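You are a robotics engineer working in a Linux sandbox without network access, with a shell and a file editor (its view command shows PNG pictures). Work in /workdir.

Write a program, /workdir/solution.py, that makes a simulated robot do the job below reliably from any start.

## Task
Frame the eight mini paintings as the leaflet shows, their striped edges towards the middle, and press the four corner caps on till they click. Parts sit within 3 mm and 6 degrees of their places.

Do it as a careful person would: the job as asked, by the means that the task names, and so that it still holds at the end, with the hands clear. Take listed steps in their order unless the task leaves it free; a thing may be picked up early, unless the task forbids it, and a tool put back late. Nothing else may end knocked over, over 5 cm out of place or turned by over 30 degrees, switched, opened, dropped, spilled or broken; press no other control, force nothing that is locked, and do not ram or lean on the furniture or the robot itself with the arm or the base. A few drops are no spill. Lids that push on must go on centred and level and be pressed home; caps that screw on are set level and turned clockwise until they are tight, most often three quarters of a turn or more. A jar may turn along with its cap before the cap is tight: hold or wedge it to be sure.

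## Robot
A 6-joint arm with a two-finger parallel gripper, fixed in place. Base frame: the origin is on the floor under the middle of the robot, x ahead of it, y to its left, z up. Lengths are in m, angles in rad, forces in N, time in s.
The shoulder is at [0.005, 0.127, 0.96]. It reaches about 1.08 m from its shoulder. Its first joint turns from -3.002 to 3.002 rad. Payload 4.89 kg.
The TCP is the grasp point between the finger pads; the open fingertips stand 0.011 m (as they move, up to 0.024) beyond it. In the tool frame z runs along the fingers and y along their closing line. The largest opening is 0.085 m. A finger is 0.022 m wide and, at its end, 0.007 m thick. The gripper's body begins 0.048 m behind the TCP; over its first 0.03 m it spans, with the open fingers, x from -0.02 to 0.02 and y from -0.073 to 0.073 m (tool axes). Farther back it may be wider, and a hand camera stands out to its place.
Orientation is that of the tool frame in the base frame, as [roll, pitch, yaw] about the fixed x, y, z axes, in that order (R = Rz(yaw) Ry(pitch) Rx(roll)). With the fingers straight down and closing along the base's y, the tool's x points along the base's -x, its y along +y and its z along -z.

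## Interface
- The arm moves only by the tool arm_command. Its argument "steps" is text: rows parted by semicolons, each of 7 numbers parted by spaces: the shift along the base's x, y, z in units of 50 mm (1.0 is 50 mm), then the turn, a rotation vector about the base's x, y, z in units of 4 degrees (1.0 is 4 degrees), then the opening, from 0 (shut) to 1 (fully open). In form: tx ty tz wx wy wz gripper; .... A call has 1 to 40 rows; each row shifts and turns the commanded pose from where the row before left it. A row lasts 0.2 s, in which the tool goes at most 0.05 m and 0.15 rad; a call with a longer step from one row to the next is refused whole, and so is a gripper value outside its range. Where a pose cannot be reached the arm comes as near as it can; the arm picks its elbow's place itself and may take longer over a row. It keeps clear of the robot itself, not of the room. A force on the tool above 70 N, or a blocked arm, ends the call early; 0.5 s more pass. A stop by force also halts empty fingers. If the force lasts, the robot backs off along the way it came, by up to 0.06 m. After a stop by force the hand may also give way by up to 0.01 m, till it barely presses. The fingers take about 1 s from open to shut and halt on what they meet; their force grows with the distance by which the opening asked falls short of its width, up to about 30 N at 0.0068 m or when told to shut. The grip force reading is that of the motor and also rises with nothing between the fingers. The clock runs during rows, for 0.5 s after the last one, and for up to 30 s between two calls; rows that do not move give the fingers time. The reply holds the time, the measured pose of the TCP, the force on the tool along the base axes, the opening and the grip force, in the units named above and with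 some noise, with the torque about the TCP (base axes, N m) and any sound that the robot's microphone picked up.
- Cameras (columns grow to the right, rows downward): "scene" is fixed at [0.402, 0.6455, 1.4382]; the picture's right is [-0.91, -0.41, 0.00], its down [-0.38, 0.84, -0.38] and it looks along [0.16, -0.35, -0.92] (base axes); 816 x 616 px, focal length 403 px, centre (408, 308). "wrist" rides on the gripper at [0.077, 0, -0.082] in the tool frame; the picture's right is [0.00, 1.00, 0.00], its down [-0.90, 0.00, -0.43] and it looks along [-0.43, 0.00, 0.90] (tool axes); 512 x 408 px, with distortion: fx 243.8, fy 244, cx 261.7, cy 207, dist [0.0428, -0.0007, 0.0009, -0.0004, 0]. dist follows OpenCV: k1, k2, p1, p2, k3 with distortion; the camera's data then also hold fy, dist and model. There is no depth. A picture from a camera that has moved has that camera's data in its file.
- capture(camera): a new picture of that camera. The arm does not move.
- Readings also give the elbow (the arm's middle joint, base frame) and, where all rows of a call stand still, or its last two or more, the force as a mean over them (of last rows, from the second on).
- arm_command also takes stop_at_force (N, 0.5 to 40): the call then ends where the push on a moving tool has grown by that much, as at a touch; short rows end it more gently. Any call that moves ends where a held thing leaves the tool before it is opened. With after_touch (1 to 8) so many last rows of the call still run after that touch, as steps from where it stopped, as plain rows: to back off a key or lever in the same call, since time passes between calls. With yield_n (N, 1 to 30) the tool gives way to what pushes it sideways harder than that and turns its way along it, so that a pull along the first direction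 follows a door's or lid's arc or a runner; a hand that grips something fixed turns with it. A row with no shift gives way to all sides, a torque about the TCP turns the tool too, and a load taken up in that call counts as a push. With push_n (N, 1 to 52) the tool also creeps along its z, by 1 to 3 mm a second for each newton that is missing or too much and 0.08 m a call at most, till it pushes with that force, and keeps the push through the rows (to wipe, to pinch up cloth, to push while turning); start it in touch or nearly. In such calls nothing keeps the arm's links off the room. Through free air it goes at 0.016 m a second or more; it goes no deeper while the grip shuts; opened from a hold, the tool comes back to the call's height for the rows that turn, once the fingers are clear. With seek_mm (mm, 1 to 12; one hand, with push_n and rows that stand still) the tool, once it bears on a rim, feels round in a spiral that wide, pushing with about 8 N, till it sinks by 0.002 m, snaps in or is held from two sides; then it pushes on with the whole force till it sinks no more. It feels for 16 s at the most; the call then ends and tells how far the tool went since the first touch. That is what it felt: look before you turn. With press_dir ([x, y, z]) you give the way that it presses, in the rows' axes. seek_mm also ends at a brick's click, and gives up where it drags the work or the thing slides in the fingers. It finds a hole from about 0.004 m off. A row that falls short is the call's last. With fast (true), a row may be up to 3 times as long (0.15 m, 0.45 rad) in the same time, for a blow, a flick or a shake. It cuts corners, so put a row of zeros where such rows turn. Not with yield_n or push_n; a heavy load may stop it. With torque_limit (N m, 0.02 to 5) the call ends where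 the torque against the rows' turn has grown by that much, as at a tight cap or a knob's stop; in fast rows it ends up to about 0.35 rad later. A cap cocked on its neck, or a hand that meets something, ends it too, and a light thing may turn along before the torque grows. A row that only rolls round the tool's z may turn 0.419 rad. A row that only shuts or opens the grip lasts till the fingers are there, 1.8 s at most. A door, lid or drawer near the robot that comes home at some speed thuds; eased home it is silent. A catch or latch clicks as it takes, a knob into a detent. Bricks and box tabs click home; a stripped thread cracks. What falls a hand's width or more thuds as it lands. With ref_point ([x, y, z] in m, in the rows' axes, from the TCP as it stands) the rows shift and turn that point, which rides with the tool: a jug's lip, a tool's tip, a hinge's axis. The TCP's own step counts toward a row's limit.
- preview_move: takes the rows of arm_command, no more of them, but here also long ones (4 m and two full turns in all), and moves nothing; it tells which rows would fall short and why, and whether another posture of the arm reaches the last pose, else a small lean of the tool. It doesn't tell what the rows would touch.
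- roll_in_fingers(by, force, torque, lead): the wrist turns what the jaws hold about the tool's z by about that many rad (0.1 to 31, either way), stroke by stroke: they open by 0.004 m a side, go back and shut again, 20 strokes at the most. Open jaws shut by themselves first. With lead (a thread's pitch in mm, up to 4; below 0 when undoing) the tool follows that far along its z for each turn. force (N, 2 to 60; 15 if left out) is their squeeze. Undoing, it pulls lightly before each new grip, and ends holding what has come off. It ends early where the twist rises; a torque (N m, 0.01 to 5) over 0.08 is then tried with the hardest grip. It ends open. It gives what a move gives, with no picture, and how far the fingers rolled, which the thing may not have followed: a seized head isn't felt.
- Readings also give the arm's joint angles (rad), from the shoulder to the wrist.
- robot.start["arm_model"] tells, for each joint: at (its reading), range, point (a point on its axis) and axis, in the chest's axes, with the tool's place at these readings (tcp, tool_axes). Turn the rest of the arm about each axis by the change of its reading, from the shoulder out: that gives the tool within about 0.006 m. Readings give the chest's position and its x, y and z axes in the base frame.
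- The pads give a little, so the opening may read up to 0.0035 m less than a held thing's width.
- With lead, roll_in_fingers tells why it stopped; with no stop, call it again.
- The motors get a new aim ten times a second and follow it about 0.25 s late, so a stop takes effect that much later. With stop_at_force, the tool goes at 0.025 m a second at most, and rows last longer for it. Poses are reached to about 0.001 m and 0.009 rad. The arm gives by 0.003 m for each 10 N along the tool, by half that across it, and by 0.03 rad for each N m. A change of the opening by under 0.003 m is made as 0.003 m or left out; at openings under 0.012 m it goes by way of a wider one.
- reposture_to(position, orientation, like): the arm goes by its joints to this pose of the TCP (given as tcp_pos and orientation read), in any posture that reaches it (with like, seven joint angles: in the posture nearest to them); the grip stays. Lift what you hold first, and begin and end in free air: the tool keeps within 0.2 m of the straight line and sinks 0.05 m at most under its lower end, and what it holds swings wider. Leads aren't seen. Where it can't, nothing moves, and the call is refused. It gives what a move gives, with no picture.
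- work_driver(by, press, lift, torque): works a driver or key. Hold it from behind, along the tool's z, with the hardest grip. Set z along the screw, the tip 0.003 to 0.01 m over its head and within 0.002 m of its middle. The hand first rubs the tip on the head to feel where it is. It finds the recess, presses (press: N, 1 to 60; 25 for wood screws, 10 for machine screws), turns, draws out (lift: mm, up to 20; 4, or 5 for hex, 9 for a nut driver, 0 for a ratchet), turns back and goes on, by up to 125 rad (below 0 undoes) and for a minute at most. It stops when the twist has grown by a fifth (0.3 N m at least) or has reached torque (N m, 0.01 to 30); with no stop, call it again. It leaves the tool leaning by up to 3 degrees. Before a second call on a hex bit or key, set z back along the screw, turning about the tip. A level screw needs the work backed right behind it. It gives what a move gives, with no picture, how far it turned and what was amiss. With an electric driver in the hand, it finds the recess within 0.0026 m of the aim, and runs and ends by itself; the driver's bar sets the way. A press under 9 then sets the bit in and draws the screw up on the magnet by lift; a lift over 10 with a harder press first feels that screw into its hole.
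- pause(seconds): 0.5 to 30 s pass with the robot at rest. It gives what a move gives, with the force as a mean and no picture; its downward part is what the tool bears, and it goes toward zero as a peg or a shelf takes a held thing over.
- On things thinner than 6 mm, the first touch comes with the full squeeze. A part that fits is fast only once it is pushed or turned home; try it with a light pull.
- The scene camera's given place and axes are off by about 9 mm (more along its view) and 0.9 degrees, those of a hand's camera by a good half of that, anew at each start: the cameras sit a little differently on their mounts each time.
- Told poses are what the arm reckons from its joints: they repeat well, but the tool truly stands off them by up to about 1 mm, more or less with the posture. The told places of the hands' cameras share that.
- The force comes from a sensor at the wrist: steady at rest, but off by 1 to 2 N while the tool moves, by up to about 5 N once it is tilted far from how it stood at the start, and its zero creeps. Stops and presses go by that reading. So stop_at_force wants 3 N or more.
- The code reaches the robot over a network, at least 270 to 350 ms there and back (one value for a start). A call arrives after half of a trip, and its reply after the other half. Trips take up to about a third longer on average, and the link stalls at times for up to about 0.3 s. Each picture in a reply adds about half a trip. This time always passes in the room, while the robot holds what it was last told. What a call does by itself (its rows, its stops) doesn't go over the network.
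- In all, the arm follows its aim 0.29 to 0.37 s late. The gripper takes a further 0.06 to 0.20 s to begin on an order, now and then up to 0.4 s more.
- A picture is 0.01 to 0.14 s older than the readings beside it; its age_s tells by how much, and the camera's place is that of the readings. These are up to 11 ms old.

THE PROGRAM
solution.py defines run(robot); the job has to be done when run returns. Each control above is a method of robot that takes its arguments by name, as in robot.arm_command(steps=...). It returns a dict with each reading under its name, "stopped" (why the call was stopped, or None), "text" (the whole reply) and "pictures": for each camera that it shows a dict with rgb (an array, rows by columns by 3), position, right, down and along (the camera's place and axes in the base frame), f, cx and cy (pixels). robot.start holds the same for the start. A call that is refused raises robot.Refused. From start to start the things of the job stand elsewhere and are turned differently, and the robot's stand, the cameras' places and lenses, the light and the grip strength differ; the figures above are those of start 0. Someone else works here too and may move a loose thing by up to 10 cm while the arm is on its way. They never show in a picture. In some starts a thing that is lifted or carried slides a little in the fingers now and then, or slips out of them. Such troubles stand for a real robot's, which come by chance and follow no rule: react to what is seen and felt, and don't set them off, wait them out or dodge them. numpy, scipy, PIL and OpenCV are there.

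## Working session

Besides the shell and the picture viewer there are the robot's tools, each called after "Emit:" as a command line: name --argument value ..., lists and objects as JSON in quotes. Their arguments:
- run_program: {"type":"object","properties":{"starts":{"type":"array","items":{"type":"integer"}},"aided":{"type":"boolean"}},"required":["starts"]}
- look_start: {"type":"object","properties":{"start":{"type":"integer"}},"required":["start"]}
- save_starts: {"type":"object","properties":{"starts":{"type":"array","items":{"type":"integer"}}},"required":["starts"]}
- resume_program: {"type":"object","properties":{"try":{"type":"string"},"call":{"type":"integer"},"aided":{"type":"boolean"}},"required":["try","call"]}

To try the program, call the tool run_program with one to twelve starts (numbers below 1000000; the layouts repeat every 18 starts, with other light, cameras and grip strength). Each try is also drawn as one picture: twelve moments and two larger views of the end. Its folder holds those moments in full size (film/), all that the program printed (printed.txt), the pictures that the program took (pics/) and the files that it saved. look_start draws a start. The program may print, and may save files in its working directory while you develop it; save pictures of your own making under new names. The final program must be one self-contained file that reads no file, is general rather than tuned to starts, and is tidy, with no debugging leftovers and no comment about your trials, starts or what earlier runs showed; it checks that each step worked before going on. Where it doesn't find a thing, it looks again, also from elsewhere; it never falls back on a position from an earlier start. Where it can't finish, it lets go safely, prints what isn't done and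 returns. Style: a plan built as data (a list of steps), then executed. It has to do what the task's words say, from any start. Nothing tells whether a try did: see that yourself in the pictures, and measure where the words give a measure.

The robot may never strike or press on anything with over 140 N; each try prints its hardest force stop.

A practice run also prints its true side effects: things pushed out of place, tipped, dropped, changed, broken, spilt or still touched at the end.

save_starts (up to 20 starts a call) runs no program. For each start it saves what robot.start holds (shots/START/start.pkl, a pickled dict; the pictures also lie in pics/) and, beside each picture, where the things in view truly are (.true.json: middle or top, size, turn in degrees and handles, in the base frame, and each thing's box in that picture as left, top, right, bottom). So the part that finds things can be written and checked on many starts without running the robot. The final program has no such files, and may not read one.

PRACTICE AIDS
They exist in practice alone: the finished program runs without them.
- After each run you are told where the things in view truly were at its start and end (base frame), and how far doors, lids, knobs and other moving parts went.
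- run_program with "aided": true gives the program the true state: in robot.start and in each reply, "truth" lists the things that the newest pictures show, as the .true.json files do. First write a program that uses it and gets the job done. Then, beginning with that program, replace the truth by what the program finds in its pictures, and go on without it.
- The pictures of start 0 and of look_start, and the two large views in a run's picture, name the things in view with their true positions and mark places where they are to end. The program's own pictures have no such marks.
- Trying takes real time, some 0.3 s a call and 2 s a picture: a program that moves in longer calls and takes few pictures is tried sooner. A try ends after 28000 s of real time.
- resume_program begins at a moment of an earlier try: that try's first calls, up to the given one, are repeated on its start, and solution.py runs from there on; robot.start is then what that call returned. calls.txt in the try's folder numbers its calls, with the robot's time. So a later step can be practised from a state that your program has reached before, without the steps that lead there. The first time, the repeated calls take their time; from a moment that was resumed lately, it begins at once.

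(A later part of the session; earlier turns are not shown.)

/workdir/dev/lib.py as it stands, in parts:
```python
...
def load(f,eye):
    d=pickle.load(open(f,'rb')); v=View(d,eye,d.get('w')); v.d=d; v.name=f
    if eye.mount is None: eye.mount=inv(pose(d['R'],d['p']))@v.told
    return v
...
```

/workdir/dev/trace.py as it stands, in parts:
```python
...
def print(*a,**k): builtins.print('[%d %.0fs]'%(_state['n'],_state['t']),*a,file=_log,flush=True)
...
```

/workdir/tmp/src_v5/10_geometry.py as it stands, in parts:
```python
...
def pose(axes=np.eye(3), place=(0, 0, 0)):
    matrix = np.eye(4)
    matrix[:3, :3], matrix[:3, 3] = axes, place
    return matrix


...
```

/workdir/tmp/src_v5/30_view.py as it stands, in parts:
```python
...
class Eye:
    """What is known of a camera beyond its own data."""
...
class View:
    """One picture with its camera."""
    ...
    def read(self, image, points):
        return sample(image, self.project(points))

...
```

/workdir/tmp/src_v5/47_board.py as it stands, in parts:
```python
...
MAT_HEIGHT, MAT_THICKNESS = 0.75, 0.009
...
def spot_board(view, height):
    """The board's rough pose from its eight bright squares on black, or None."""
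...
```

```bash
cd /workdir && cmp solution.py tmp/final_v5.py && ls runs/044_start93 runs/044_start93/film && ls runs/044_start93/pics | wc -l && head -c 2500 runs/044_start93/calls.txt && cat dev/plain.py
```

```text
runs/044_start93:
calls.txt
film
film.png
pics
printed.txt
solution.py

runs/044_start93/film:
00_0s.png
01_39s.png
02_92s.png
03_143s.png
04_209s.png
05_295s.png
06_369s.png
07_506s.png
08_698s.png
09_861s.png
10_1007s.png
11_1157s.png
398
1 0.2 s capture
2 0.7 s capture
3 3.4 s arm_command
4 3.7 s capture
5 7.0 s arm_command
6 7.3 s capture
7 10.0 s arm_command
8 10.3 s capture
9 14.9 s arm_command
10 15.2 s capture
11 19.0 s arm_command
12 19.3 s capture
13 25.9 s arm_command
14 26.2 s capture
15 30.9 s arm_command
16 31.2 s capture
17 35.4 s arm_command
18 35.7 s capture
19 38.9 s arm_command
20 39.2 s capture
21 41.4 s arm_command
22 41.8 s capture
23 45.4 s arm_command
24 45.7 s capture
25 47.9 s arm_command
26 48.2 s capture
27 60.9 s arm_command
28 61.2 s capture
29 64.2 s arm_command
30 64.5 s capture
31 67.6 s arm_command
32 68.0 s capture
33 70.5 s arm_command
34 70.9 s capture
35 75.6 s arm_command
36 75.9 s capture
37 79.7 s arm_command
38 80.0 s capture
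39 86.6 s arm_command
40 86.9 s capture
41 91.5 s arm_command
42 91.8 s capture
43 95.9 s arm_command
44 96.2 s capture
45 99.4 s arm_command
46 99.7 s capture
47 101.9 s arm_command
48 102.2 s capture
49 105.8 s arm_command
50 106.0 s capture
51 108.2 s arm_command
52 108.6 s capture
53 120.7 s arm_command
54 121.0 s capture
55 122.8 s arm_command
56 123.1 s capture
57 127.7 s arm_command
58 128.1 s capture
59 131.1 s arm_command
60 131.4 s capture
61 134.4 s arm_command
62 134.7 s capture
63 137.6 s arm_command
64 138.0 s capture
65 140.5 s arm_command
66 140.8 s capture
67 143.4 s arm_command
68 143.7 s capture
69 146.5 s arm_command
70 146.8 s capture
71 149.6 s arm_command
72 149.9 s capture
73 153.0 s arm_command
74 153.3 s capture
75 156.3 s arm_command
76 156.6 s capture
77 161.5 s arm_command
78 161.8 s capture
79 164.2 s arm_command
80 164.6 s capture
81 166.8 s arm_command
82 167.1 s capture
83 173.9 s arm_command
84 175.4 s arm_command
85 175.7 s capture
86 179.3 s arm_command
87 181.3 s arm_command
88 186.1 s arm_command
89 186.5 s capture
90 188.3 s arm_command
91 190.7 s arm_command
92 192.9 s arm_command
93 194.7 s arm_command
94 196.6 s arm_command
95 203.0 s arm_command
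96 203.3 s capture
97 205.3 s arm_command
98 205.6 s capture
99 209.3 s arm_command
100 209.7 s capture
101 212.1 s arm_command
102 212.5 s capture
103 214.7 s arm_command
104 215.0 s capture
105 221.1 s arm_command
106 222.4 s arm_command
107 222.8 s capture
108 226.4 s arm_command
109 228.4 s arm_command
110 237.5 s arm_command
111 239.7 s arm_command
112 240.0 s capture
113 241.8 s arm_command
114 244.4 s arm_command
115 246.9 s arm_command
116 248.7 s arm_command
117 250.7 s arm_command
118 258.3 s arm_command
119 258.6 s capture
120 260.6 s # exec after lib.py: pictures of an untraced try
import json
class Plain:
    def __init__(s,folder):
        s.folder=glob.glob('/workdir/runs/'+folder)[0]; n=int(s.folder.split('start')[-1])
        files=sorted(glob.glob(s.folder+'/pics/*.png'),key=lambda f:int(os.path.basename(f).split('_')[0]))[2:]
        calls=[int(l.split()[0]) for l in open(s.folder+'/calls.txt') if 'capture' in l]
        s.files=dict(zip(calls,files)); st=pickle.load(open(f'/workdir/shots/{n}/start.pkl','rb'))
        tool=pose(Rotation.from_euler('xyz',st['orientation']).as_matrix(),st['tcp_pos'])
        s.eye=Eye(); s.eye.mount=inv(tool)@s.view(1).told
        s.board=Board(spot_board(s.view(4),MAT_HEIGHT)); V=[s.view(i) for i in range(6,20,2)]
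        print('calibrated',s.board.calibrate(V)); s.board.balance_colours(V)
    def view(s,i,w=0.085):
        d=json.load(open(s.files[i][:-3]+'json')); d['rgb']=np.ascontiguousarray(cv2.imread(s.files[i])[...,::-1])
        v=View(d,s.eye,w); v.d=d; v.i=i; return v
    def show(s,I,cols=4,k=0.75):
        ims=[]
        for i in I:
            im=cv2.resize(cv2.imread(s.files[i]),None,fx=k,fy=k,interpolation=cv2.INTER_AREA); cv2.putText(im,str(i),(2,14),0,.5,(0,255,0),1); ims.append(im)
        mont(ims,cols)
def P(at): return '(%.4f %.4f %.4f yaw %.1f tilt %.1f)'%(*at[:3,3],heading(at[:3,0]),angle_between(at[:3,2],UP))
def D(a,b):
    m=as_step(inv(a)@b); return '%s mm %s deg'%(m[:3]*1000,np.degrees(m[3:]))
```

View /workdir/runs/044_start93/film.png

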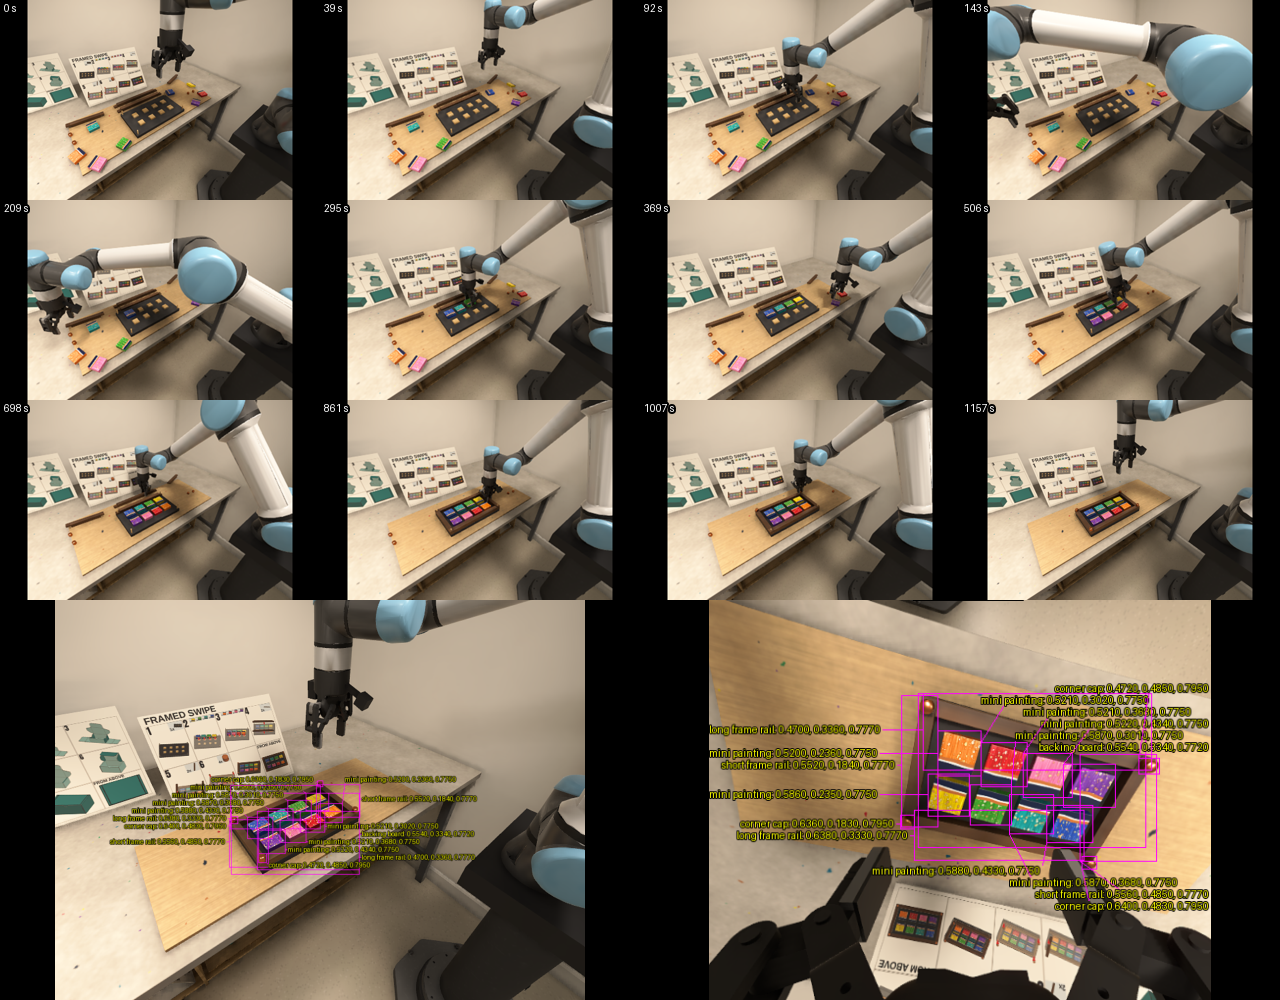

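```bash
cd /workdir && sed -n 1240,1798p solution.py | head -c 29500
```

```text
def tool_for(grasp, goal):
    return goal @ inv(grasp.frame @ grasp.part) @ grasp.tool


def release_pose(tool, width, mat):
    """The tool's pose for a part in its seat, raised till the fingers have room to open."""
    return shift(z=max(mat + LOWEST_TIPS - apply(tool, UP * tip_depth(width))[2], 0)) @ tool


def fitting_move(kind, grasps, seat, ground):
    """The best way to take an upright part straight to its seat."""
    def moves_for(grasp):
        for twist in kind.turns:
            goal = seat @ turn("z", twist)
            tool = release_pose(tool_for(grasp, goal), grasp.width, ground.mat)
            yield Move(grasp, goal, grasp.cost + ground.hindrance(tool, grasp.width + RELEASE), final=True)

    return cheapest([g for g in grasps if g.square and g.part[2, 2] > 0.9], moves_for)


def parking_move(kind, grasps, ground, tip=np.eye(4)):
    """The best way to set a part down on the bare mat, tipped as given, where it is easy to take again."""
    places = {}

    def moves_for(grasp):
        for yaw in range(0, 360, 20):
            axes = turn("z", yaw) @ tip @ grasp.part
            extent = tuple(abs(grasp.part[:3, :3]).round() @ kind.size), yaw
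            if extent not in places:
                places[extent] = ground.free_places(kind, axes, grasp.frame[:3, 3])
            for place, cost in places[extent]:
                goal = pose(axes[:3, :3], place[:3, 3])
                taken_again = level(place[:3, 3], yaw) @ inv(grasp.frame) @ grasp.tool
                top_away = unit((place[:3, 3] - FIRST_AXIS) * [1, 1, 0]) @ goal[:3, 2]
                cost += min(ground.hindrance(taken_again, grasp.opening), 25) + 4 * (1 + top_away)
                cost += ground.hindrance(tool_for(grasp, goal), grasp.width + RELEASE)
                yield Move(grasp, goal, grasp.cost + cost)

    return cheapest(grasps, moves_for)


def tipping_moves(kind, grasps, ground):
    """Ways to set a part down so that it falls onto a face that brings its top further up."""
    axis, angle = kind.tipping
    for sign in (1, -1):
        def useful(grasp):
            hand = turn(axis, sign * angle) @ inv(grasp.frame) @ grasp.tool
            return (turn(axis, sign * 90) @ grasp.part)[2, 2] > grasp.part[2, 2] + 0.5 and -0.53 < hand[2, 0] < 0.8

        yield parking_move(kind, list(filter(useful, grasps)), ground, turn(axis, sign * angle))


def choose_move(kind, at, seat, near, whole, parked):
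    """Fits the part if it can; else tips it towards upright or brings it out into the open."""
    grasps = list_grasps(kind, at, near, (kind.bite, SHALLOW_BITE))
    if np.argmax(abs(at[2, :3])) == 2 and at[2, 2] > 0:
        moves = [fitting_move(kind, grasps, seat, whole)]
    elif isinstance(kind, Rail):
        moves = tipping_moves(kind, list_grasps(kind, at, near, (SHALLOW_BITE,)), whole)
    else:
        moves = tipping_moves(kind, grasps, whole)
    best = min(filter(None, moves), key=lambda move: move.cost, default=None)
    if not best or not parked and best.cost > grasps[0].cost + 14:
        best = parking_move(kind, grasps, whole) or best
    if not best:
        raise Trouble(f"the arm has no way to take the {kind.name}")
    return best


# ---------------------------------------------------------------- looking and getting about

CRUISE = 0.062          # the hand and its load travel at least this far above the mat
# Turned and banked views tell where the camera sits; those from the sides tell its twist about the tool.
BOARD_GAZES = (Gaze(0.20, 15), Gaze(0.20, 15, bank=28), Gaze(0.17, yaw=90), Gaze(0.16, 10, yaw=155),
               Gaze(0.20, 15, bank=-28), Gaze(0.17, yaw=-90), Gaze(0.16, 10, yaw=-20),
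               Gaze(0.34, 2, 30), Gaze(0.34, 24, 30), Gaze(0.34, 24, -30), Gaze(0.34, 2, -30))
SEARCH_GAZES = Gaze(0.20, 4), Gaze(0.27, 12), Gaze(0.33, 8, 15), Gaze(0.33, 16, -15)


class Workplace:
    """The arm together with what it knows of the table."""

    def __init__(self, robot):
        self.robot, self.arm = robot, Arm(robot)
        self.board, self.around = None, Surroundings()
        self.overview, self.taken, self.surveys = [], [], 0

    def work_area(self, views, height=0.0):
        return Map(views, self.around.middle + (0.08, 0, height), (0.32, 0.64))

    def ground(self, views, without):
        return Ground(self.work_area(views), self.board, self.around, without)

    def lift_needed(self, tool):
        """How far a tool pose has to rise to be clear of everything; a part is carried no higher than need be."""
        arm, mat = self.arm, self.around.middle[2]
        body = body_probes(tool)
        ends = apply(tool, np.vstack([finger_probes(arm.width), apply(arm.in_hand, arm.held.probes()) if arm.held
                                      else finger_probes(arm.opening)]))
        clearance = np.maximum(self.board.skyline(ends) + 0.018, arm.held.carry) if arm.held else CRUISE
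        return max(0.0, *((np.maximum(mat + height, self.around.height(points, 0.02)) - points[:, 2]).max()
                          for points, height in ((body, CRUISE), (ends, clearance))))

    def travel(self, goal):
        """Goes up and across to the goal, or to the lowest clear pose above it."""
        start, stride = self.arm.tool, 0.036
        if self.arm.held is CAP:    # slowest towards the table's front edge, over which it could roll
            stride = 0.024 + 0.013 * min(unit((goal - start)[:3, 3])[0], 0)
        count = int(norm((goal - start)[:3, 3]) / stride + abs(roll_of(goal) - roll_of(start)) / 15) + 1
        way = [between(start, goal, k / count) for k in range(count + 1)]
        lifts = np.array([self.lift_needed(tool) for tool in way])
        lifts[1:-1] = np.max([lifts[:-2], lifts[1:-1], lifts[2:]], 0)
        way = [between(tool, shift(z=lift) @ tool, 1) for tool, lift in zip(way, lifts)]
        if self.arm.move(*way[:1] * (2 if lifts[0] else 0), *way[1:], rests=1):
            raise Trouble(f"the arm was stopped on its way: {self.arm.stopped}")

    def look_at(self, target, gazes, yaw=0.0):
        """A picture for each of the gazes that the arm can take."""
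        if not self.arm.held:
            self.arm.opening = WIDEST
        views = []
        for gaze in gazes:
            for tool in self.arm.viewpoints(target, gaze, yaw):
                if self.around.admit(body_probes(tool)) and not self.lift_needed(tool):
                    self.travel(tool)
                    views.append(self.arm.look())
                    break
        return views

    def rough_boards(self):
        """Rough poses of the board: from the fixed camera, then from the hand high over the table."""
        yield spot_board(View(self.robot.capture(camera="scene")["pictures"]["scene"], Eye()), MAT_HEIGHT)
        for x, y in product((0.5, 0.7), (0.25, 0.5, 0.0, -0.25)):
            self.travel(shift(x, y, 1.08) @ DOWN)
            yield spot_board(self.arm.look(), MAT_HEIGHT)

    def find_board(self):
        """Finds the board and calibrates the wrist camera on it; the work lies round where it is first seen."""
        first = None
        for rough in self.rough_boards():
            if rough is None:
                continue
            if first is None or norm(rough[:3, 3] - first) > 0.15:
                first = self.around.middle = rough[:3, 3].copy()
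            self.travel(shift(*rough[:2, 3], 1.05) @ DOWN)
            closer = spot_board(self.arm.look(), MAT_HEIGHT)
            if closer is None:
                continue
            board = Board(closer)
            views = self.look_at(closer[:3, 3] + BOARD_TOP * UP, BOARD_GAZES)
            if len(views) > 7 and board.calibrate(views):
                board.balance_colours(views)
                self.board, self.around.middle[2] = board, board.at[2, 3]
                return
        raise Missing("the backing board was not found")

    def find_leaflet(self):
        for aside in (0.0, 0.12, -0.12):
            views = []
            for y in (aside - 0.025, aside + 0.025):
                self.travel(shift(*self.board.at[:3, 3] + (0.02, y, 0.27)) @ turn("y", -55) @ DOWN)
                views.append(self.arm.look())
            self.around.leaflet = spot_leaflet(*views, self.board.at)
            if self.around.leaflet:
                return

    def follow_board(self, views):
        """Updates the board's pose; looks for the board anew where the pictures do not bear it out."""
        board, load = self.board, self.arm.load
        fits = [board.fitted(views, board.at, load())] if views else [Fit(board.at, 0)]
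        for gaze in SEARCH_GAZES:
            if best_fit(fits).share > 0.8:
                break
            for view in self.look_at(board.at[:3, 3], [gaze]):
                rough = spot_board(view, board.at[2, 3])
                guesses = [board.at] + ([] if rough is None else one_pad_off(rough))
                fits += [board.fitted([view], guess, load(), reaches)
                         for guess in guesses for reaches in ((3, 2, 2), (8, 5, 3, 2, 2))]
        if best_fit(fits).share < 0.6:
            raise Trouble("the backing board is no longer to be seen")
        board.at = best_fit(fits).at

    def survey(self):
        """Takes pictures of the whole work area, each time from other places."""
        rows = ((-0.04, 0.16), (0.0, 0.2), (-0.08, 0.12))[self.surveys % 3]
        columns = np.linspace(-1, 1, 5) * (0.42, 0.46, 0.34)[self.surveys % 3]
        places = [(rows[1], y, 0) for y in columns] + [(rows[0], y, 0) for y in columns[::-1]]
        self.overview = [view for place in places
                         for view in self.look_at(self.around.middle + place, [Gaze(0.33, 14)])]
        self.taken, self.surveys = [], self.surveys + 1
        self.follow_board(self.overview)

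    def on_table(self, at):
        return self.around.height(at[:3, 3], 0) < self.board.at[2, 3] + 0.02

    def spots(self, kind, views, make_map, gone, near):
        """Likely places of a part: on the mat, then on top of other things, then from each picture by itself."""
        for group, height in [(views, h) for h in (0.01, 0.028, 0.044)] + [([view], 0.01) for view in views]:
            lookalikes = self.board.parts(None if kind is CAP and height < BOARD_TOP else kind.colours)
            found = filter(self.on_table, kind.spot(make_map(group, height), lookalikes + gone))
            yield from found if near is None else sorted(found, key=lambda spot: norm((spot - near)[:2, 3]))

    def examine(self, kind, rough, lenience=0.0):
        """Takes close-ups of a place and gives the pose of the part there or nearby, and the pictures."""
        for _ in range(3):
            middle = np.array([*rough[:2, 3], self.board.at[2, 3]])
            views = self.look_at(middle + 0.01 * UP, kind.gazes, kind.facing(rough))
            if len(views) < 2:
                break
            least = kind.convincing - lenience
            if self.board.lies_under(middle, 0.01):
                self.follow_board(views)
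                least = min(least, kind.convincing - kind.faintness)
            half, elsewhere, tries = [kind.size[0] / 2 + 0.13] * 2, [], 0
            spots = self.spots(kind, views, lambda group, height: Map(group, middle + height * UP, half), [], rough)
            for spot in spots:
                if norm((spot[:3, 3] - middle)[:2]) > 0.03:
                    elsewhere.append(spot)
                elif tries < 3:
                    found, tries = kind.measure(views, kind.levelled(views, spot), rough), tries + 1
                    if found.share > least and not self.board.holds(kind, found.at):
                        return found.at, views
            if not elsewhere:
                break
            rough = elsewhere[0]
        return None

    def locate(self, kind, last_seen, goal):
        """Finds a loose part: where it was last seen, then by the overview, then by new overviews."""
        found = last_seen is not None and self.examine(kind, last_seen)
        near = None if isinstance(kind, Painting) else goal
        for fresh, lenience in ((False, 0), (True, 0), (True, 0.07), (True, 0.15)):
            if found:
                break
            if fresh:
                self.survey()
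            tried = []
            for spot in self.spots(kind, self.overview, self.work_area, self.taken, near):
                if all(norm(spot[:2, 3] - place) > 0.025 for place in tried):
                    found = self.examine(kind, spot, lenience)
                    tried.append(spot[:2, 3])
                if found or len(tried) == (6 if fresh else 2):
                    break
        if not found:
            raise Missing(f"no loose {kind.name} was found")
        return found


# ---------------------------------------------------------------- handling the parts

ATTEMPTS = 14
FEELING = [(radius * MM, bearing) for radius in (1.8, 3.2) for bearing in (0, 60, -60, -120, 180, 120)]
PRESS_FORCES = 18, 28, 38, 48, 52


class Framer(Workplace):
    """Picks parts up, puts them in their seats and checks the result."""

    def __init__(self, robot):
        super().__init__(robot)
        self.clicked = set()

    def pick(self, kind, at, grasp):
        arm, tool = self.arm, grasp.tool
        arm.opening = grasp.opening
        self.travel(tool @ shift(z=-STAND_OFF))
        arm.move(tool @ shift(z=-STAND_OFF), rests=1)
        seen = kind.fitted([arm.look()], at, [0.0003] * 3 + [0.003] * 3, (4, 2))
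        if seen.share < 0.4 or norm((seen.at - at)[:3, 3]) > 0.004:
            raise Trouble("it is no longer where it was")
        if arm.move(tool, stride=0.004, stop_at_force=6) and norm((arm.tool - tool)[:3, 3]) > 0.003:
            self.around.bumps.append(tool)
            raise Blocked("the fingers met something above it")
        arm.grip(0)
        self.taken += kind.placed(at)
        if abs(arm.width - grasp.width) > 0.003:
            self.around.bumps.append(tool)
            arm.grip(grasp.opening)
            raise Blocked("the fingers did not close squarely on it")
        arm.held, arm.in_hand = kind, inv(tool) @ grasp.frame @ grasp.part
        arm.in_hand[(0, 2), 3] = (inv(arm.tool) @ at)[(0, 2), 3]

    def touch(self, top):
        """Lowers the shut fingertips onto a part's top and tells whether they met it there."""
        arm, tool = self.arm, pressing_pose(top)
        arm.opening = 0.0
        self.travel(shift(z=0.012) @ tool)
        arm.grip(0)
        return arm.sink(tool[2, 3] - 0.003, stride=0.002, force=4) and arm.tool[2, 3] < tool[2, 3] + 0.005

    def slide_free(self, kind, at, ground):
        """Draws a hemmed-in part into the open by a light push on its top; tells whether it tried to."""
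        arm, corners = self.arm, apply(at, kind.probes())
        way, top = ground.way_out(corners), np.array([*at[:2, 3], corners[:, 2].max()])
        if way is None or np.isinf(ground.hindrance(pressing_pose(top), 0)):
            return False
        if self.touch(top):
            arm.move(shift(*way) @ arm.tool, stride=0.002, push_n=5)
        arm.move(shift(z=0.03) @ arm.tool, stride=0.006)
        return True

    def check_load(self, view):
        """Measures how the part lies in the fingers; it can only slide and swing between the pads."""
        arm = self.arm
        closing = abs(arm.in_hand[1, :3]) > 0.7
        spread = [*np.where(closing, 0.0002, 0.002), *np.where(closing, 0.02, 0.002)]
        slides = product((-0.005, 0, 0.005), (0, 0.004), (-10, 0, 10))
        if arm.held is CAP:
            spread, slides = [0, 0, 0.002, 0, 0, 0], [(0, 0.004, 0), (0, 0.008, 0)]
        seen = arm.held.fitted([view], arm.held_at, spread, (5, 3, 2, 2))
        if seen.share < 0.7:
            guesses = [arm.tool @ shift(x, 0, z) @ turn("y", swing) @ arm.in_hand for x, z, swing in slides]
            seen = best_fit([arm.held.fitted([view], guess, spread, (7, 4, 3, 2)) for guess in guesses], seen, 0.08)
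        if seen.share > 0.4:
            arm.in_hand = inv(arm.tool) @ seen.at

    def let_go(self):
        """Opens the fingers a little and draws them back; a tilted hand goes sideways, to tip its part over."""
        arm = self.arm
        arm.held, arm.opening = None, min(arm.width + RELEASE, WIDEST)
        arm.run([], rests=4)
        arm.move(arm.tool @ shift(0, -0.012 * arm.tool[2, 1], -0.015), stride=0.005)
        self.travel(arm.tool @ shift(z=-0.01))

    def set_down(self, goal):
        arm = self.arm
        tool = goal @ inv(arm.in_hand)
        self.travel(tool)
        if not arm.move(shift(z=0.008) @ tool, stride=0.005, stop_at_force=6):
            arm.sink(tool[2, 3] - 0.0005, stride=0.001, force=4)
        self.let_go()

    def off_seat(self, seat):
        """How far the held part's corners are beside and above their places, and its pose when seated."""
        kind, at = seat.kind, self.arm.held_at
        goal = min((self.board.pose_of(seat) @ turn("z", twist) for twist in kind.turns), key=lambda g: norm(g - at))
        misses = apply(at - goal, np.zeros((1, 3)) if kind is CAP else kind.probes())
        return norm(misses[:, :2], axis=1).max(), misses[:, 2].max(), goal

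    def line_up(self, seat, twisted):
        """Brings the held part exactly over its pose on the board."""
        arm, board = self.arm, self.board

        def aim():
            return board.at @ twisted @ inv(arm.in_hand)

        for place in board.approach(seat, arm.held_at[:3, 3]):
            self.travel(tool_at(place + (aim() - board.at @ twisted)[:3, 3], aim()[:3, 2], roll_of(aim())))
        view = arm.look()
        self.check_load(view)
        self.follow_board([view])
        if norm((arm.tool - aim())[:2, 3]) > 0.008:
            self.travel(aim())
            self.check_load(arm.look())
        arm.settle(shift(z=seat.kind.entry + 0.006) @ aim())

    def feed_in(self, seat):
        """Lowers the held part and tells whether it went in.

        Where it catches, the hand pushes lightly and gives way; where that does not help, it feels round.
        """
        arm = self.arm
        tool = self.off_seat(seat)[2] @ inv(arm.in_hand)
        outward = heading(self.board.outward(self.board.pose_of(seat)))
        asides = [turn("z", outward + bearing)[:2, 0] * radius for radius, bearing in FEELING]
        if arm.sink(release_pose(tool, arm.width, self.board.at[2, 3])[2, 3], stride=0.0016, force=4.5):
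            self.check_load(arm.look())
        before = np.inf
        while self.off_seat(seat)[1] > seat.kind.guided:
            if arm.tool[2, 3] > before - 0.6 * MM:
                if not asides:
                    return False
                arm.move(shift(*asides.pop(0), (arm.tool - tool)[2, 3]) @ tool, stride=0.0006, push_n=4)
            before = arm.tool[2, 3]
            arm.run([], rests=3, push_n=6, yield_n=1)
        return True

    def free_high_end(self, goal):
        """Brings a held short rail nearly level about its higher end, then draws that end off the long rail."""
        arm, view = self.arm, self.arm.look()
        seen = best_fit(SHORT_RAIL.fitted([view], guess, [0.001] * 3 + [0.005] * 3, (3, 2, 2))
                        for guess in (arm.held_at, *goal @ SHORT_RAIL.caught_poses))
        arm.in_hand, slope = inv(arm.tool) @ seen.at, np.degrees(as_step(inv(goal) @ seen.at)[4])
        hinge = seen.at @ shift(-np.sign(slope) * PEG_X)
        levelled = shift(z=0.001) @ hinge @ turn("y", np.clip(slope, -1, 1) - slope) @ inv(hinge) @ arm.tool
        clear = 0.0017 * np.sign(slope) * goal[:3, 0] + 0.0012 * self.board.outward(goal)
        arm.move(levelled, shift(*clear) @ levelled, stride=0.001)

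    def ease_between(self, goal):
        """Gets the held short rail down between the long ones, on whose edges or shoulders an end may land."""
        arm = self.arm
        for _ in range(6):
            for _ in range(3):
                arm.run([], rests=3, push_n=6, yield_n=1)
                if (arm.held_at - goal)[2, 3] < 0.0025:
                    arm.move(release_pose(arm.tool, arm.width, self.board.at[2, 3]), stride=0.002)
                    return
            self.free_high_end(goal)
            arm.sink(arm.tool[2, 3] - 0.005, stride=0.0016, force=4.5)

    def insert(self, seat, goal):
        """Puts the held part in. One that is part way down its pegs is never pulled up, as it would jam."""
        arm, clicks = self.arm, self.arm.clicks
        twisted = inv(self.board.at) @ shift(*seat.kind.play * self.board.outward(goal)) @ goal

        def engaged():
            beside, above, _ = self.off_seat(seat)
            return beside < 0.005 and above < seat.kind.entry - 0.004

        for _ in range(3):
            if not engaged():
                self.line_up(seat, twisted)
            if self.feed_in(seat) or engaged():
                if seat.kind is SHORT_RAIL:
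                    self.ease_between(self.off_seat(seat)[2])
                if arm.clicks > clicks:
                    self.clicked.add(seat)
                self.let_go()
                return
            arm.move(shift(z=0.01) @ arm.tool, stride=0.003)
        raise Trouble("it does not go into its seat")

    def looks_seated(self, seat, views):
        kind, at = seat.kind, self.board.pose_of(seat)
        fits = [kind.fitted(views, at @ guess, LOOSE, (4, 3, 2, 2)) for guess in (np.eye(4), *kind.caught_poses)]
        seen = best_fit(fits, fits[0], 0.08)
        miss = as_step(inv(at) @ seen.at)
        worst = max(norm(miss[:3]), norm(miss[4:]) * (kind.size[0] / 2 - 0.01))
        return seen.share > 0.5 and worst < 0.0025 and kind.right_way(views, seen.at)

    def sits(self, seat):
        """Takes close-ups of a seat and notes whether its part lies in it."""
        kind, at = seat.kind, self.board.pose_of(seat)
        if seat not in self.board.filled:
            self.board.filled.append(seat)
        for gazes in (kind.gazes[::2], kind.gazes[1:]):
            views = self.look_at(self.board.pose_of(seat)[:3, 3], gazes, kind.facing(at))
            self.follow_board(views)
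            if views and self.looks_seated(seat, views):
                return True
        self.board.filled.remove(seat)
        return False

    def fit_part(self, seat, last_seen=None):
        """Brings a loose part into a seat, if need be by way of the mat."""
        def way_home():
            return (self.board.pose_of(seat) - last_seen)[:3, 3]

        kind, parked, blocked = seat.kind, False, False
        for _ in range(ATTEMPTS):
            try:
                if last_seen is not None and norm(way_home()[:2]) < 0.01 and self.sits(seat):
                    return
                last_seen, views = self.locate(kind, last_seen, self.board.pose_of(seat))
                if norm(way_home()) < 0.0025 and self.looks_seated(seat, views):
                    self.board.filled.append(seat)
                    return
                itself = kind.placed(last_seen)
                near, whole = self.ground(views, itself), self.ground(self.overview, self.taken + itself)
                slid, blocked = blocked and self.slide_free(kind, last_seen, near), False
                if slid:
                    continue
                move = choose_move(kind, last_seen, self.board.pose_of(seat), near, whole, parked)
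                self.pick(kind, last_seen, move.grasp)
                if move.final:
                    self.insert(seat, move.goal)
                    last_seen = self.board.pose_of(seat)
                else:
                    self.set_down(move.goal)
                    last_seen = move.goal
                parked = not move.final
            except Trouble as trouble:
                print(f"Trying the {seat.name} again: {trouble}.")
                blocked = isinstance(trouble, Blocked)
                last_seen = self.empty_hand(last_seen) if trouble.lost_at is None else trouble.lost_at
        raise Trouble(f"the {seat.name} could not be fitted")

    def empty_hand(self, taken_from):
        """Puts a held part back, or else down where it is, and tells where it went."""
        for place in (taken_from, None):
            try:
                if self.arm.held:
                    here = self.arm.held_at
                    taken_from = shift(z=self.board.at[2, 3] - here[2, 3]) @ here if place is None else place
                    self.set_down(taken_from)
            except Trouble as trouble:
                taken_from = taken_from if trouble.lost_at is None else trouble.lost_at
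        return taken_from

    def press_cap(self, seat):
        """Presses on a cap with the shut fingertips, harder and harder till it clicks."""
        arm = self.arm
        for _ in range(3):
            if seat in self.clicked:
                return
            clicks = arm.clicks
            if self.touch(self.board.pose_of(seat)[:3, 3] + UP * CAP.size[2] / 2):
                for force in PRESS_FORCES:
                    if arm.clicks == clicks:
                        arm.run([], rests=5, push_n=force)
            arm.move(shift(z=0.03) @ arm.tool, stride=0.006)
            if arm.clicks > clicks:
                self.clicked.add(seat)
            else:
                self.fit_part(seat, self.board.pose_of(seat))
        if seat not in self.clicked:
            raise Trouble(f"the {seat.name} does not click")

    def check_parts(self, seats):
        """Looks over parts that were fitted earlier and puts back any that has left its seat."""
        views = self.look_at(self.board.at[:3, 3], (Gaze(0.24, 8, -14), Gaze(0.24, 14, 14)))
        self.follow_board(views)
        for seat in seats:
            if not (views and self.looks_seated(seat, views)):
                self.fit_part(seat, self.board.pose_of(seat))

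    def stand_clear(self):
        self.empty_hand(None)
        with suppress(Trouble):
            self.travel(tool_at(self.arm.tool[:3, 3] * [0.9, 0.9, 0] + 1.02 * UP, -UP, 0))
            self.arm.grip(WIDEST)


# ---------------------------------------------------------------- the plan

ROWS, SIDES = {"far": PEG_X, "near": -PEG_X}, {"left": PEG_Y, "right": -PEG_Y}
PAINTING_SEATS = [Seat(f"{colour} painting", Painting(colour), level((x, y, BOARD_TOP + 0.008), 0 if x > 0 else 180))
                  for colour, (x, y, _) in zip(PAINTS, PAD_PLACES)]
RAIL_SEATS = [Seat(f"{row} rail", LONG_RAIL, level((x, 0, BOARD_TOP + 0.01), 90)) for row, x in ROWS.items()] + \
             [Seat(f"{side} rail", SHORT_RAIL, level((0, y, BOARD_TOP + 0.01), 0)) for side, y in SIDES.items()]
CAP_SEATS = [Seat(f"{row} {side} cap", CAP, level((x, y, RAIL_TOP + 0.0075), 0))
             for row, x in ROWS.items() for side, y in SIDES.items()]


def build_plan():
    """The job as a list of steps: what is to be done, the method that does it and its arguments."""
    plan = [("find the backing board", Framer.find_board, ()),
            ("find the leaflet", Framer.find_leaflet, ())]
    for parts, seats in (("paintings", PAINTING_SEATS), ("rails", RAIL_SEATS), ("caps", CAP_SEATS)):
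        plan.append((f"look for the {parts}", Framer.survey, ()))
        for seat in seats:
            plan.append((f"fit the {seat.name}", Framer.fit_part, (seat,)))
            if seat.kind is CAP:
                plan.append((f"press the {seat.name} till it clicks", Framer.press_cap, (seat,)))
    return plan + [("check that the paintings still sit", Framer.check_parts, (PAINTING_SEATS,))]


def run(robot):
    framer, plan = Framer(robot), build_plan()
    for done, (_, action, arguments) in enumerate(plan):
        try:
            action(framer, *arguments)
        except (Trouble, Missing) as reason:
            print(f"Stopped: {reason}. Not done: {'; '.join(words for words, _, _ in plan[done:])}.")
            break
    else:
        print("The paintings are framed and all four caps have clicked.")
    framer.stand_clear()
```

Emit:
save_starts --starts '[93]'

```text
shots/93: start.pkl, pics/000_scene.true.json, pics/000_wrist.true.json
```

```bash
cd /workdir && cat dev/lib.py | head -40; ls runs/044_start93/pics | sort -n | head -8; cat runs/044_start93/printed.txt
```

```text
import glob,pickle,sys,time,os
for _f in sorted(glob.glob('/workdir/src/*.py')): exec(compile(open(_f).read(),_f,'exec'))
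np.set_printoptions(precision=2,suppress=True,linewidth=200)
def angle_between(a, b):
    return np.degrees(np.arccos(np.clip(unit(a) @ unit(b), -1, 1)))
def load(f,eye):
    d=pickle.load(open(f,'rb')); v=View(d,eye,d.get('w')); v.d=d; v.name=f
    if eye.mount is None: eye.mount=inv(pose(d['R'],d['p']))@v.told
    return v
def mont(ims,cols,out='/workdir/tmp/a.png'):
    h=max(i.shape[0] for i in ims); w=max(i.shape[1] for i in ims)
    ims=[cv2.copyMakeBorder(np.ascontiguousarray(i),0,h-i.shape[0],0,w-i.shape[1],0) for i in ims]
    while len(ims)%cols: ims.append(ims[0]*0)
    cv2.imwrite(out,np.vstack([np.hstack(ims[i:i+cols]) for i in range(0,len(ims),cols)]))
def bgr(v): return np.ascontiguousarray(v.d['rgb'][:,:,::-1])
NAMES='blue teal green yellow purple pink red orange'.split()
def dataset(s):
    fix,mount,zoom,B=pickle.load(open(f'/workdir/data/cal{s}.pk','rb'))
    e=Eye(fix,mount,zoom); Board(B).balance_colours([load(f'/workdir/data/{s}/k{i}.pkl',e) for i in range(5)])
    return e,B,pickle.load(open(f'/workdir/data/{s}/truth.pkl','rb'))
def col(v,X):
    uv=v.project(X); ok=sample(v.clear,uv,cv2.INTER_NEAREST)>0
    return sample(v.rgb,uv)[ok]
def overlay(v,kind,at,size=240,text='',rgb=None):
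    px=v.project(np.vstack(kind.placed(at))); c=(px.max(0)+px.min(0))/2; h=(px.max(0)-px.min(0)).max()/2*1.15+8
    k=size/2/h; A=np.array([[k,0,size/2-k*c[0]],[0,k,size/2-k*c[1]]])
    im=cv2.warpAffine(np.clip(v.rgb[...,::-1],0,255).astype(np.uint8),A,(size,size),flags=cv2.INTER_CUBIC)
    for p in v.project(apply(at,outline(v,at,kind.solids,max(1.5,4/k)).points)):
        cv2.circle(im,tuple(np.round((A@[*p,1])*16).astype(int)),8,(0,255,0),-1,cv2.LINE_AA,4)
    cv2.putText(im,text,(2,12),0,.42,(255,255,0),1); return im
000_scene.json
000_scene.png
000_wrist.json
000_wrist.png
001_wrist.json
001_wrist.png
002_scene.json
002_scene.png
Trying the red painting again: it slipped out of the fingers.
Trying the near rail again: it slipped out of the fingers.
The paintings are framed and all four caps have clicked.
```

```bash
cd /workdir && cat > tmp/t93.py <<'E'
exec(open('/workdir/dev/lib.py').read())
import json
folder='/workdir/runs/044_start93'
files=sorted(glob.glob(folder+'/pics/*.png'),key=lambda f:int(os.path.basename(f).split('_')[0]))[2:]
rows=[l.split() for l in open(folder+'/calls.txt') if 'capture' in l]
st=pickle.load(open('/workdir/shots/93/start.pkl','rb'))
tool=pose(Rotation.from_euler('xyz',st['orientation']).as_matrix(),st['tcp_pos'])
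eye=Eye()
def view(f):
    d=json.load(open(f[:-3]+'json')); d['rgb']=np.ascontiguousarray(cv2.imread(f)[...,::-1]); return View(d,eye,0.085)
eye.mount=inv(tool)@view(files[0]).told
for r,f in list(zip(rows,files))[:28]:
    if 'scene' in f: continue
    v=view(f); b=spot_board(v,MAT_HEIGHT)
    print(r[0],r[1],'tcp',np.round(v.tool[:3,3],3).tolist(),'board',None if b is None else np.round(b[:2,3],3).tolist())
E
python3 tmp/t93.py
```

```text
1 0.2 tcp [0.418, 0.313, 1.058] board [0.53, 0.32]
4 3.7 tcp [0.51, 0.34, 1.05] board [0.53, 0.32]
6 7.3 tcp [0.555, 0.32, 0.881] board [0.53, 0.32]
8 10.3 tcp [0.583, 0.278, 0.861] board [0.555, 0.335]
10 15.2 tcp [0.531, 0.362, 0.853] board None
12 19.3 tcp [0.485, 0.341, 0.845] board None
14 26.2 tcp [0.524, 0.365, 0.873] board [0.55, 0.345]
16 31.2 tcp [0.53, 0.278, 0.854] board None
18 35.7 tcp [0.577, 0.303, 0.844] board [0.555, 0.335]
20 39.2 tcp [0.596, 0.15, 0.982] board [0.555, 0.265]
22 41.8 tcp [0.485, 0.162, 0.962] board [0.55, 0.33]
24 45.7 tcp [0.484, 0.479, 0.962] board [0.55, 0.35]
26 48.2 tcp [0.597, 0.489, 0.981] board [0.555, 0.35]
28 61.2 tcp [0.5, 0.25, 1.08] board [0.555, 0.34]
30 64.5 tcp [0.555, 0.34, 1.05] board [0.555, 0.34]
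32 68.0 tcp [0.58, 0.34, 0.881] board [0.555, 0.34]
34 70.9 tcp [0.61, 0.299, 0.86] board [0.555, 0.335]
36 75.9 tcp [0.555, 0.382, 0.854] board None
38 80.0 tcp [0.51, 0.36, 0.845] board [0.545, 0.33]
40 86.9 tcp [0.549, 0.384, 0.873] board [0.555, 0.345]
42 91.8 tcp [0.554, 0.299, 0.854] board [0.555, 0.27]
44 96.2 tcp [0.601, 0.323, 0.844] board [0.555, 0.34]
46 99.7 tcp [0.621, 0.17, 0.982] board [0.56, 0.335]
48 102.2 tcp [0.509, 0.182, 0.961] board [0.555, 0.335]
50 106.0 tcp [0.509, 0.499, 0.962] board [0.55, 0.35]
52 108.6 tcp [0.622, 0.51, 0.98] board [0.56, 0.35]
54 121.0 tcp [0.572, 0.309, 1.02] board None
```

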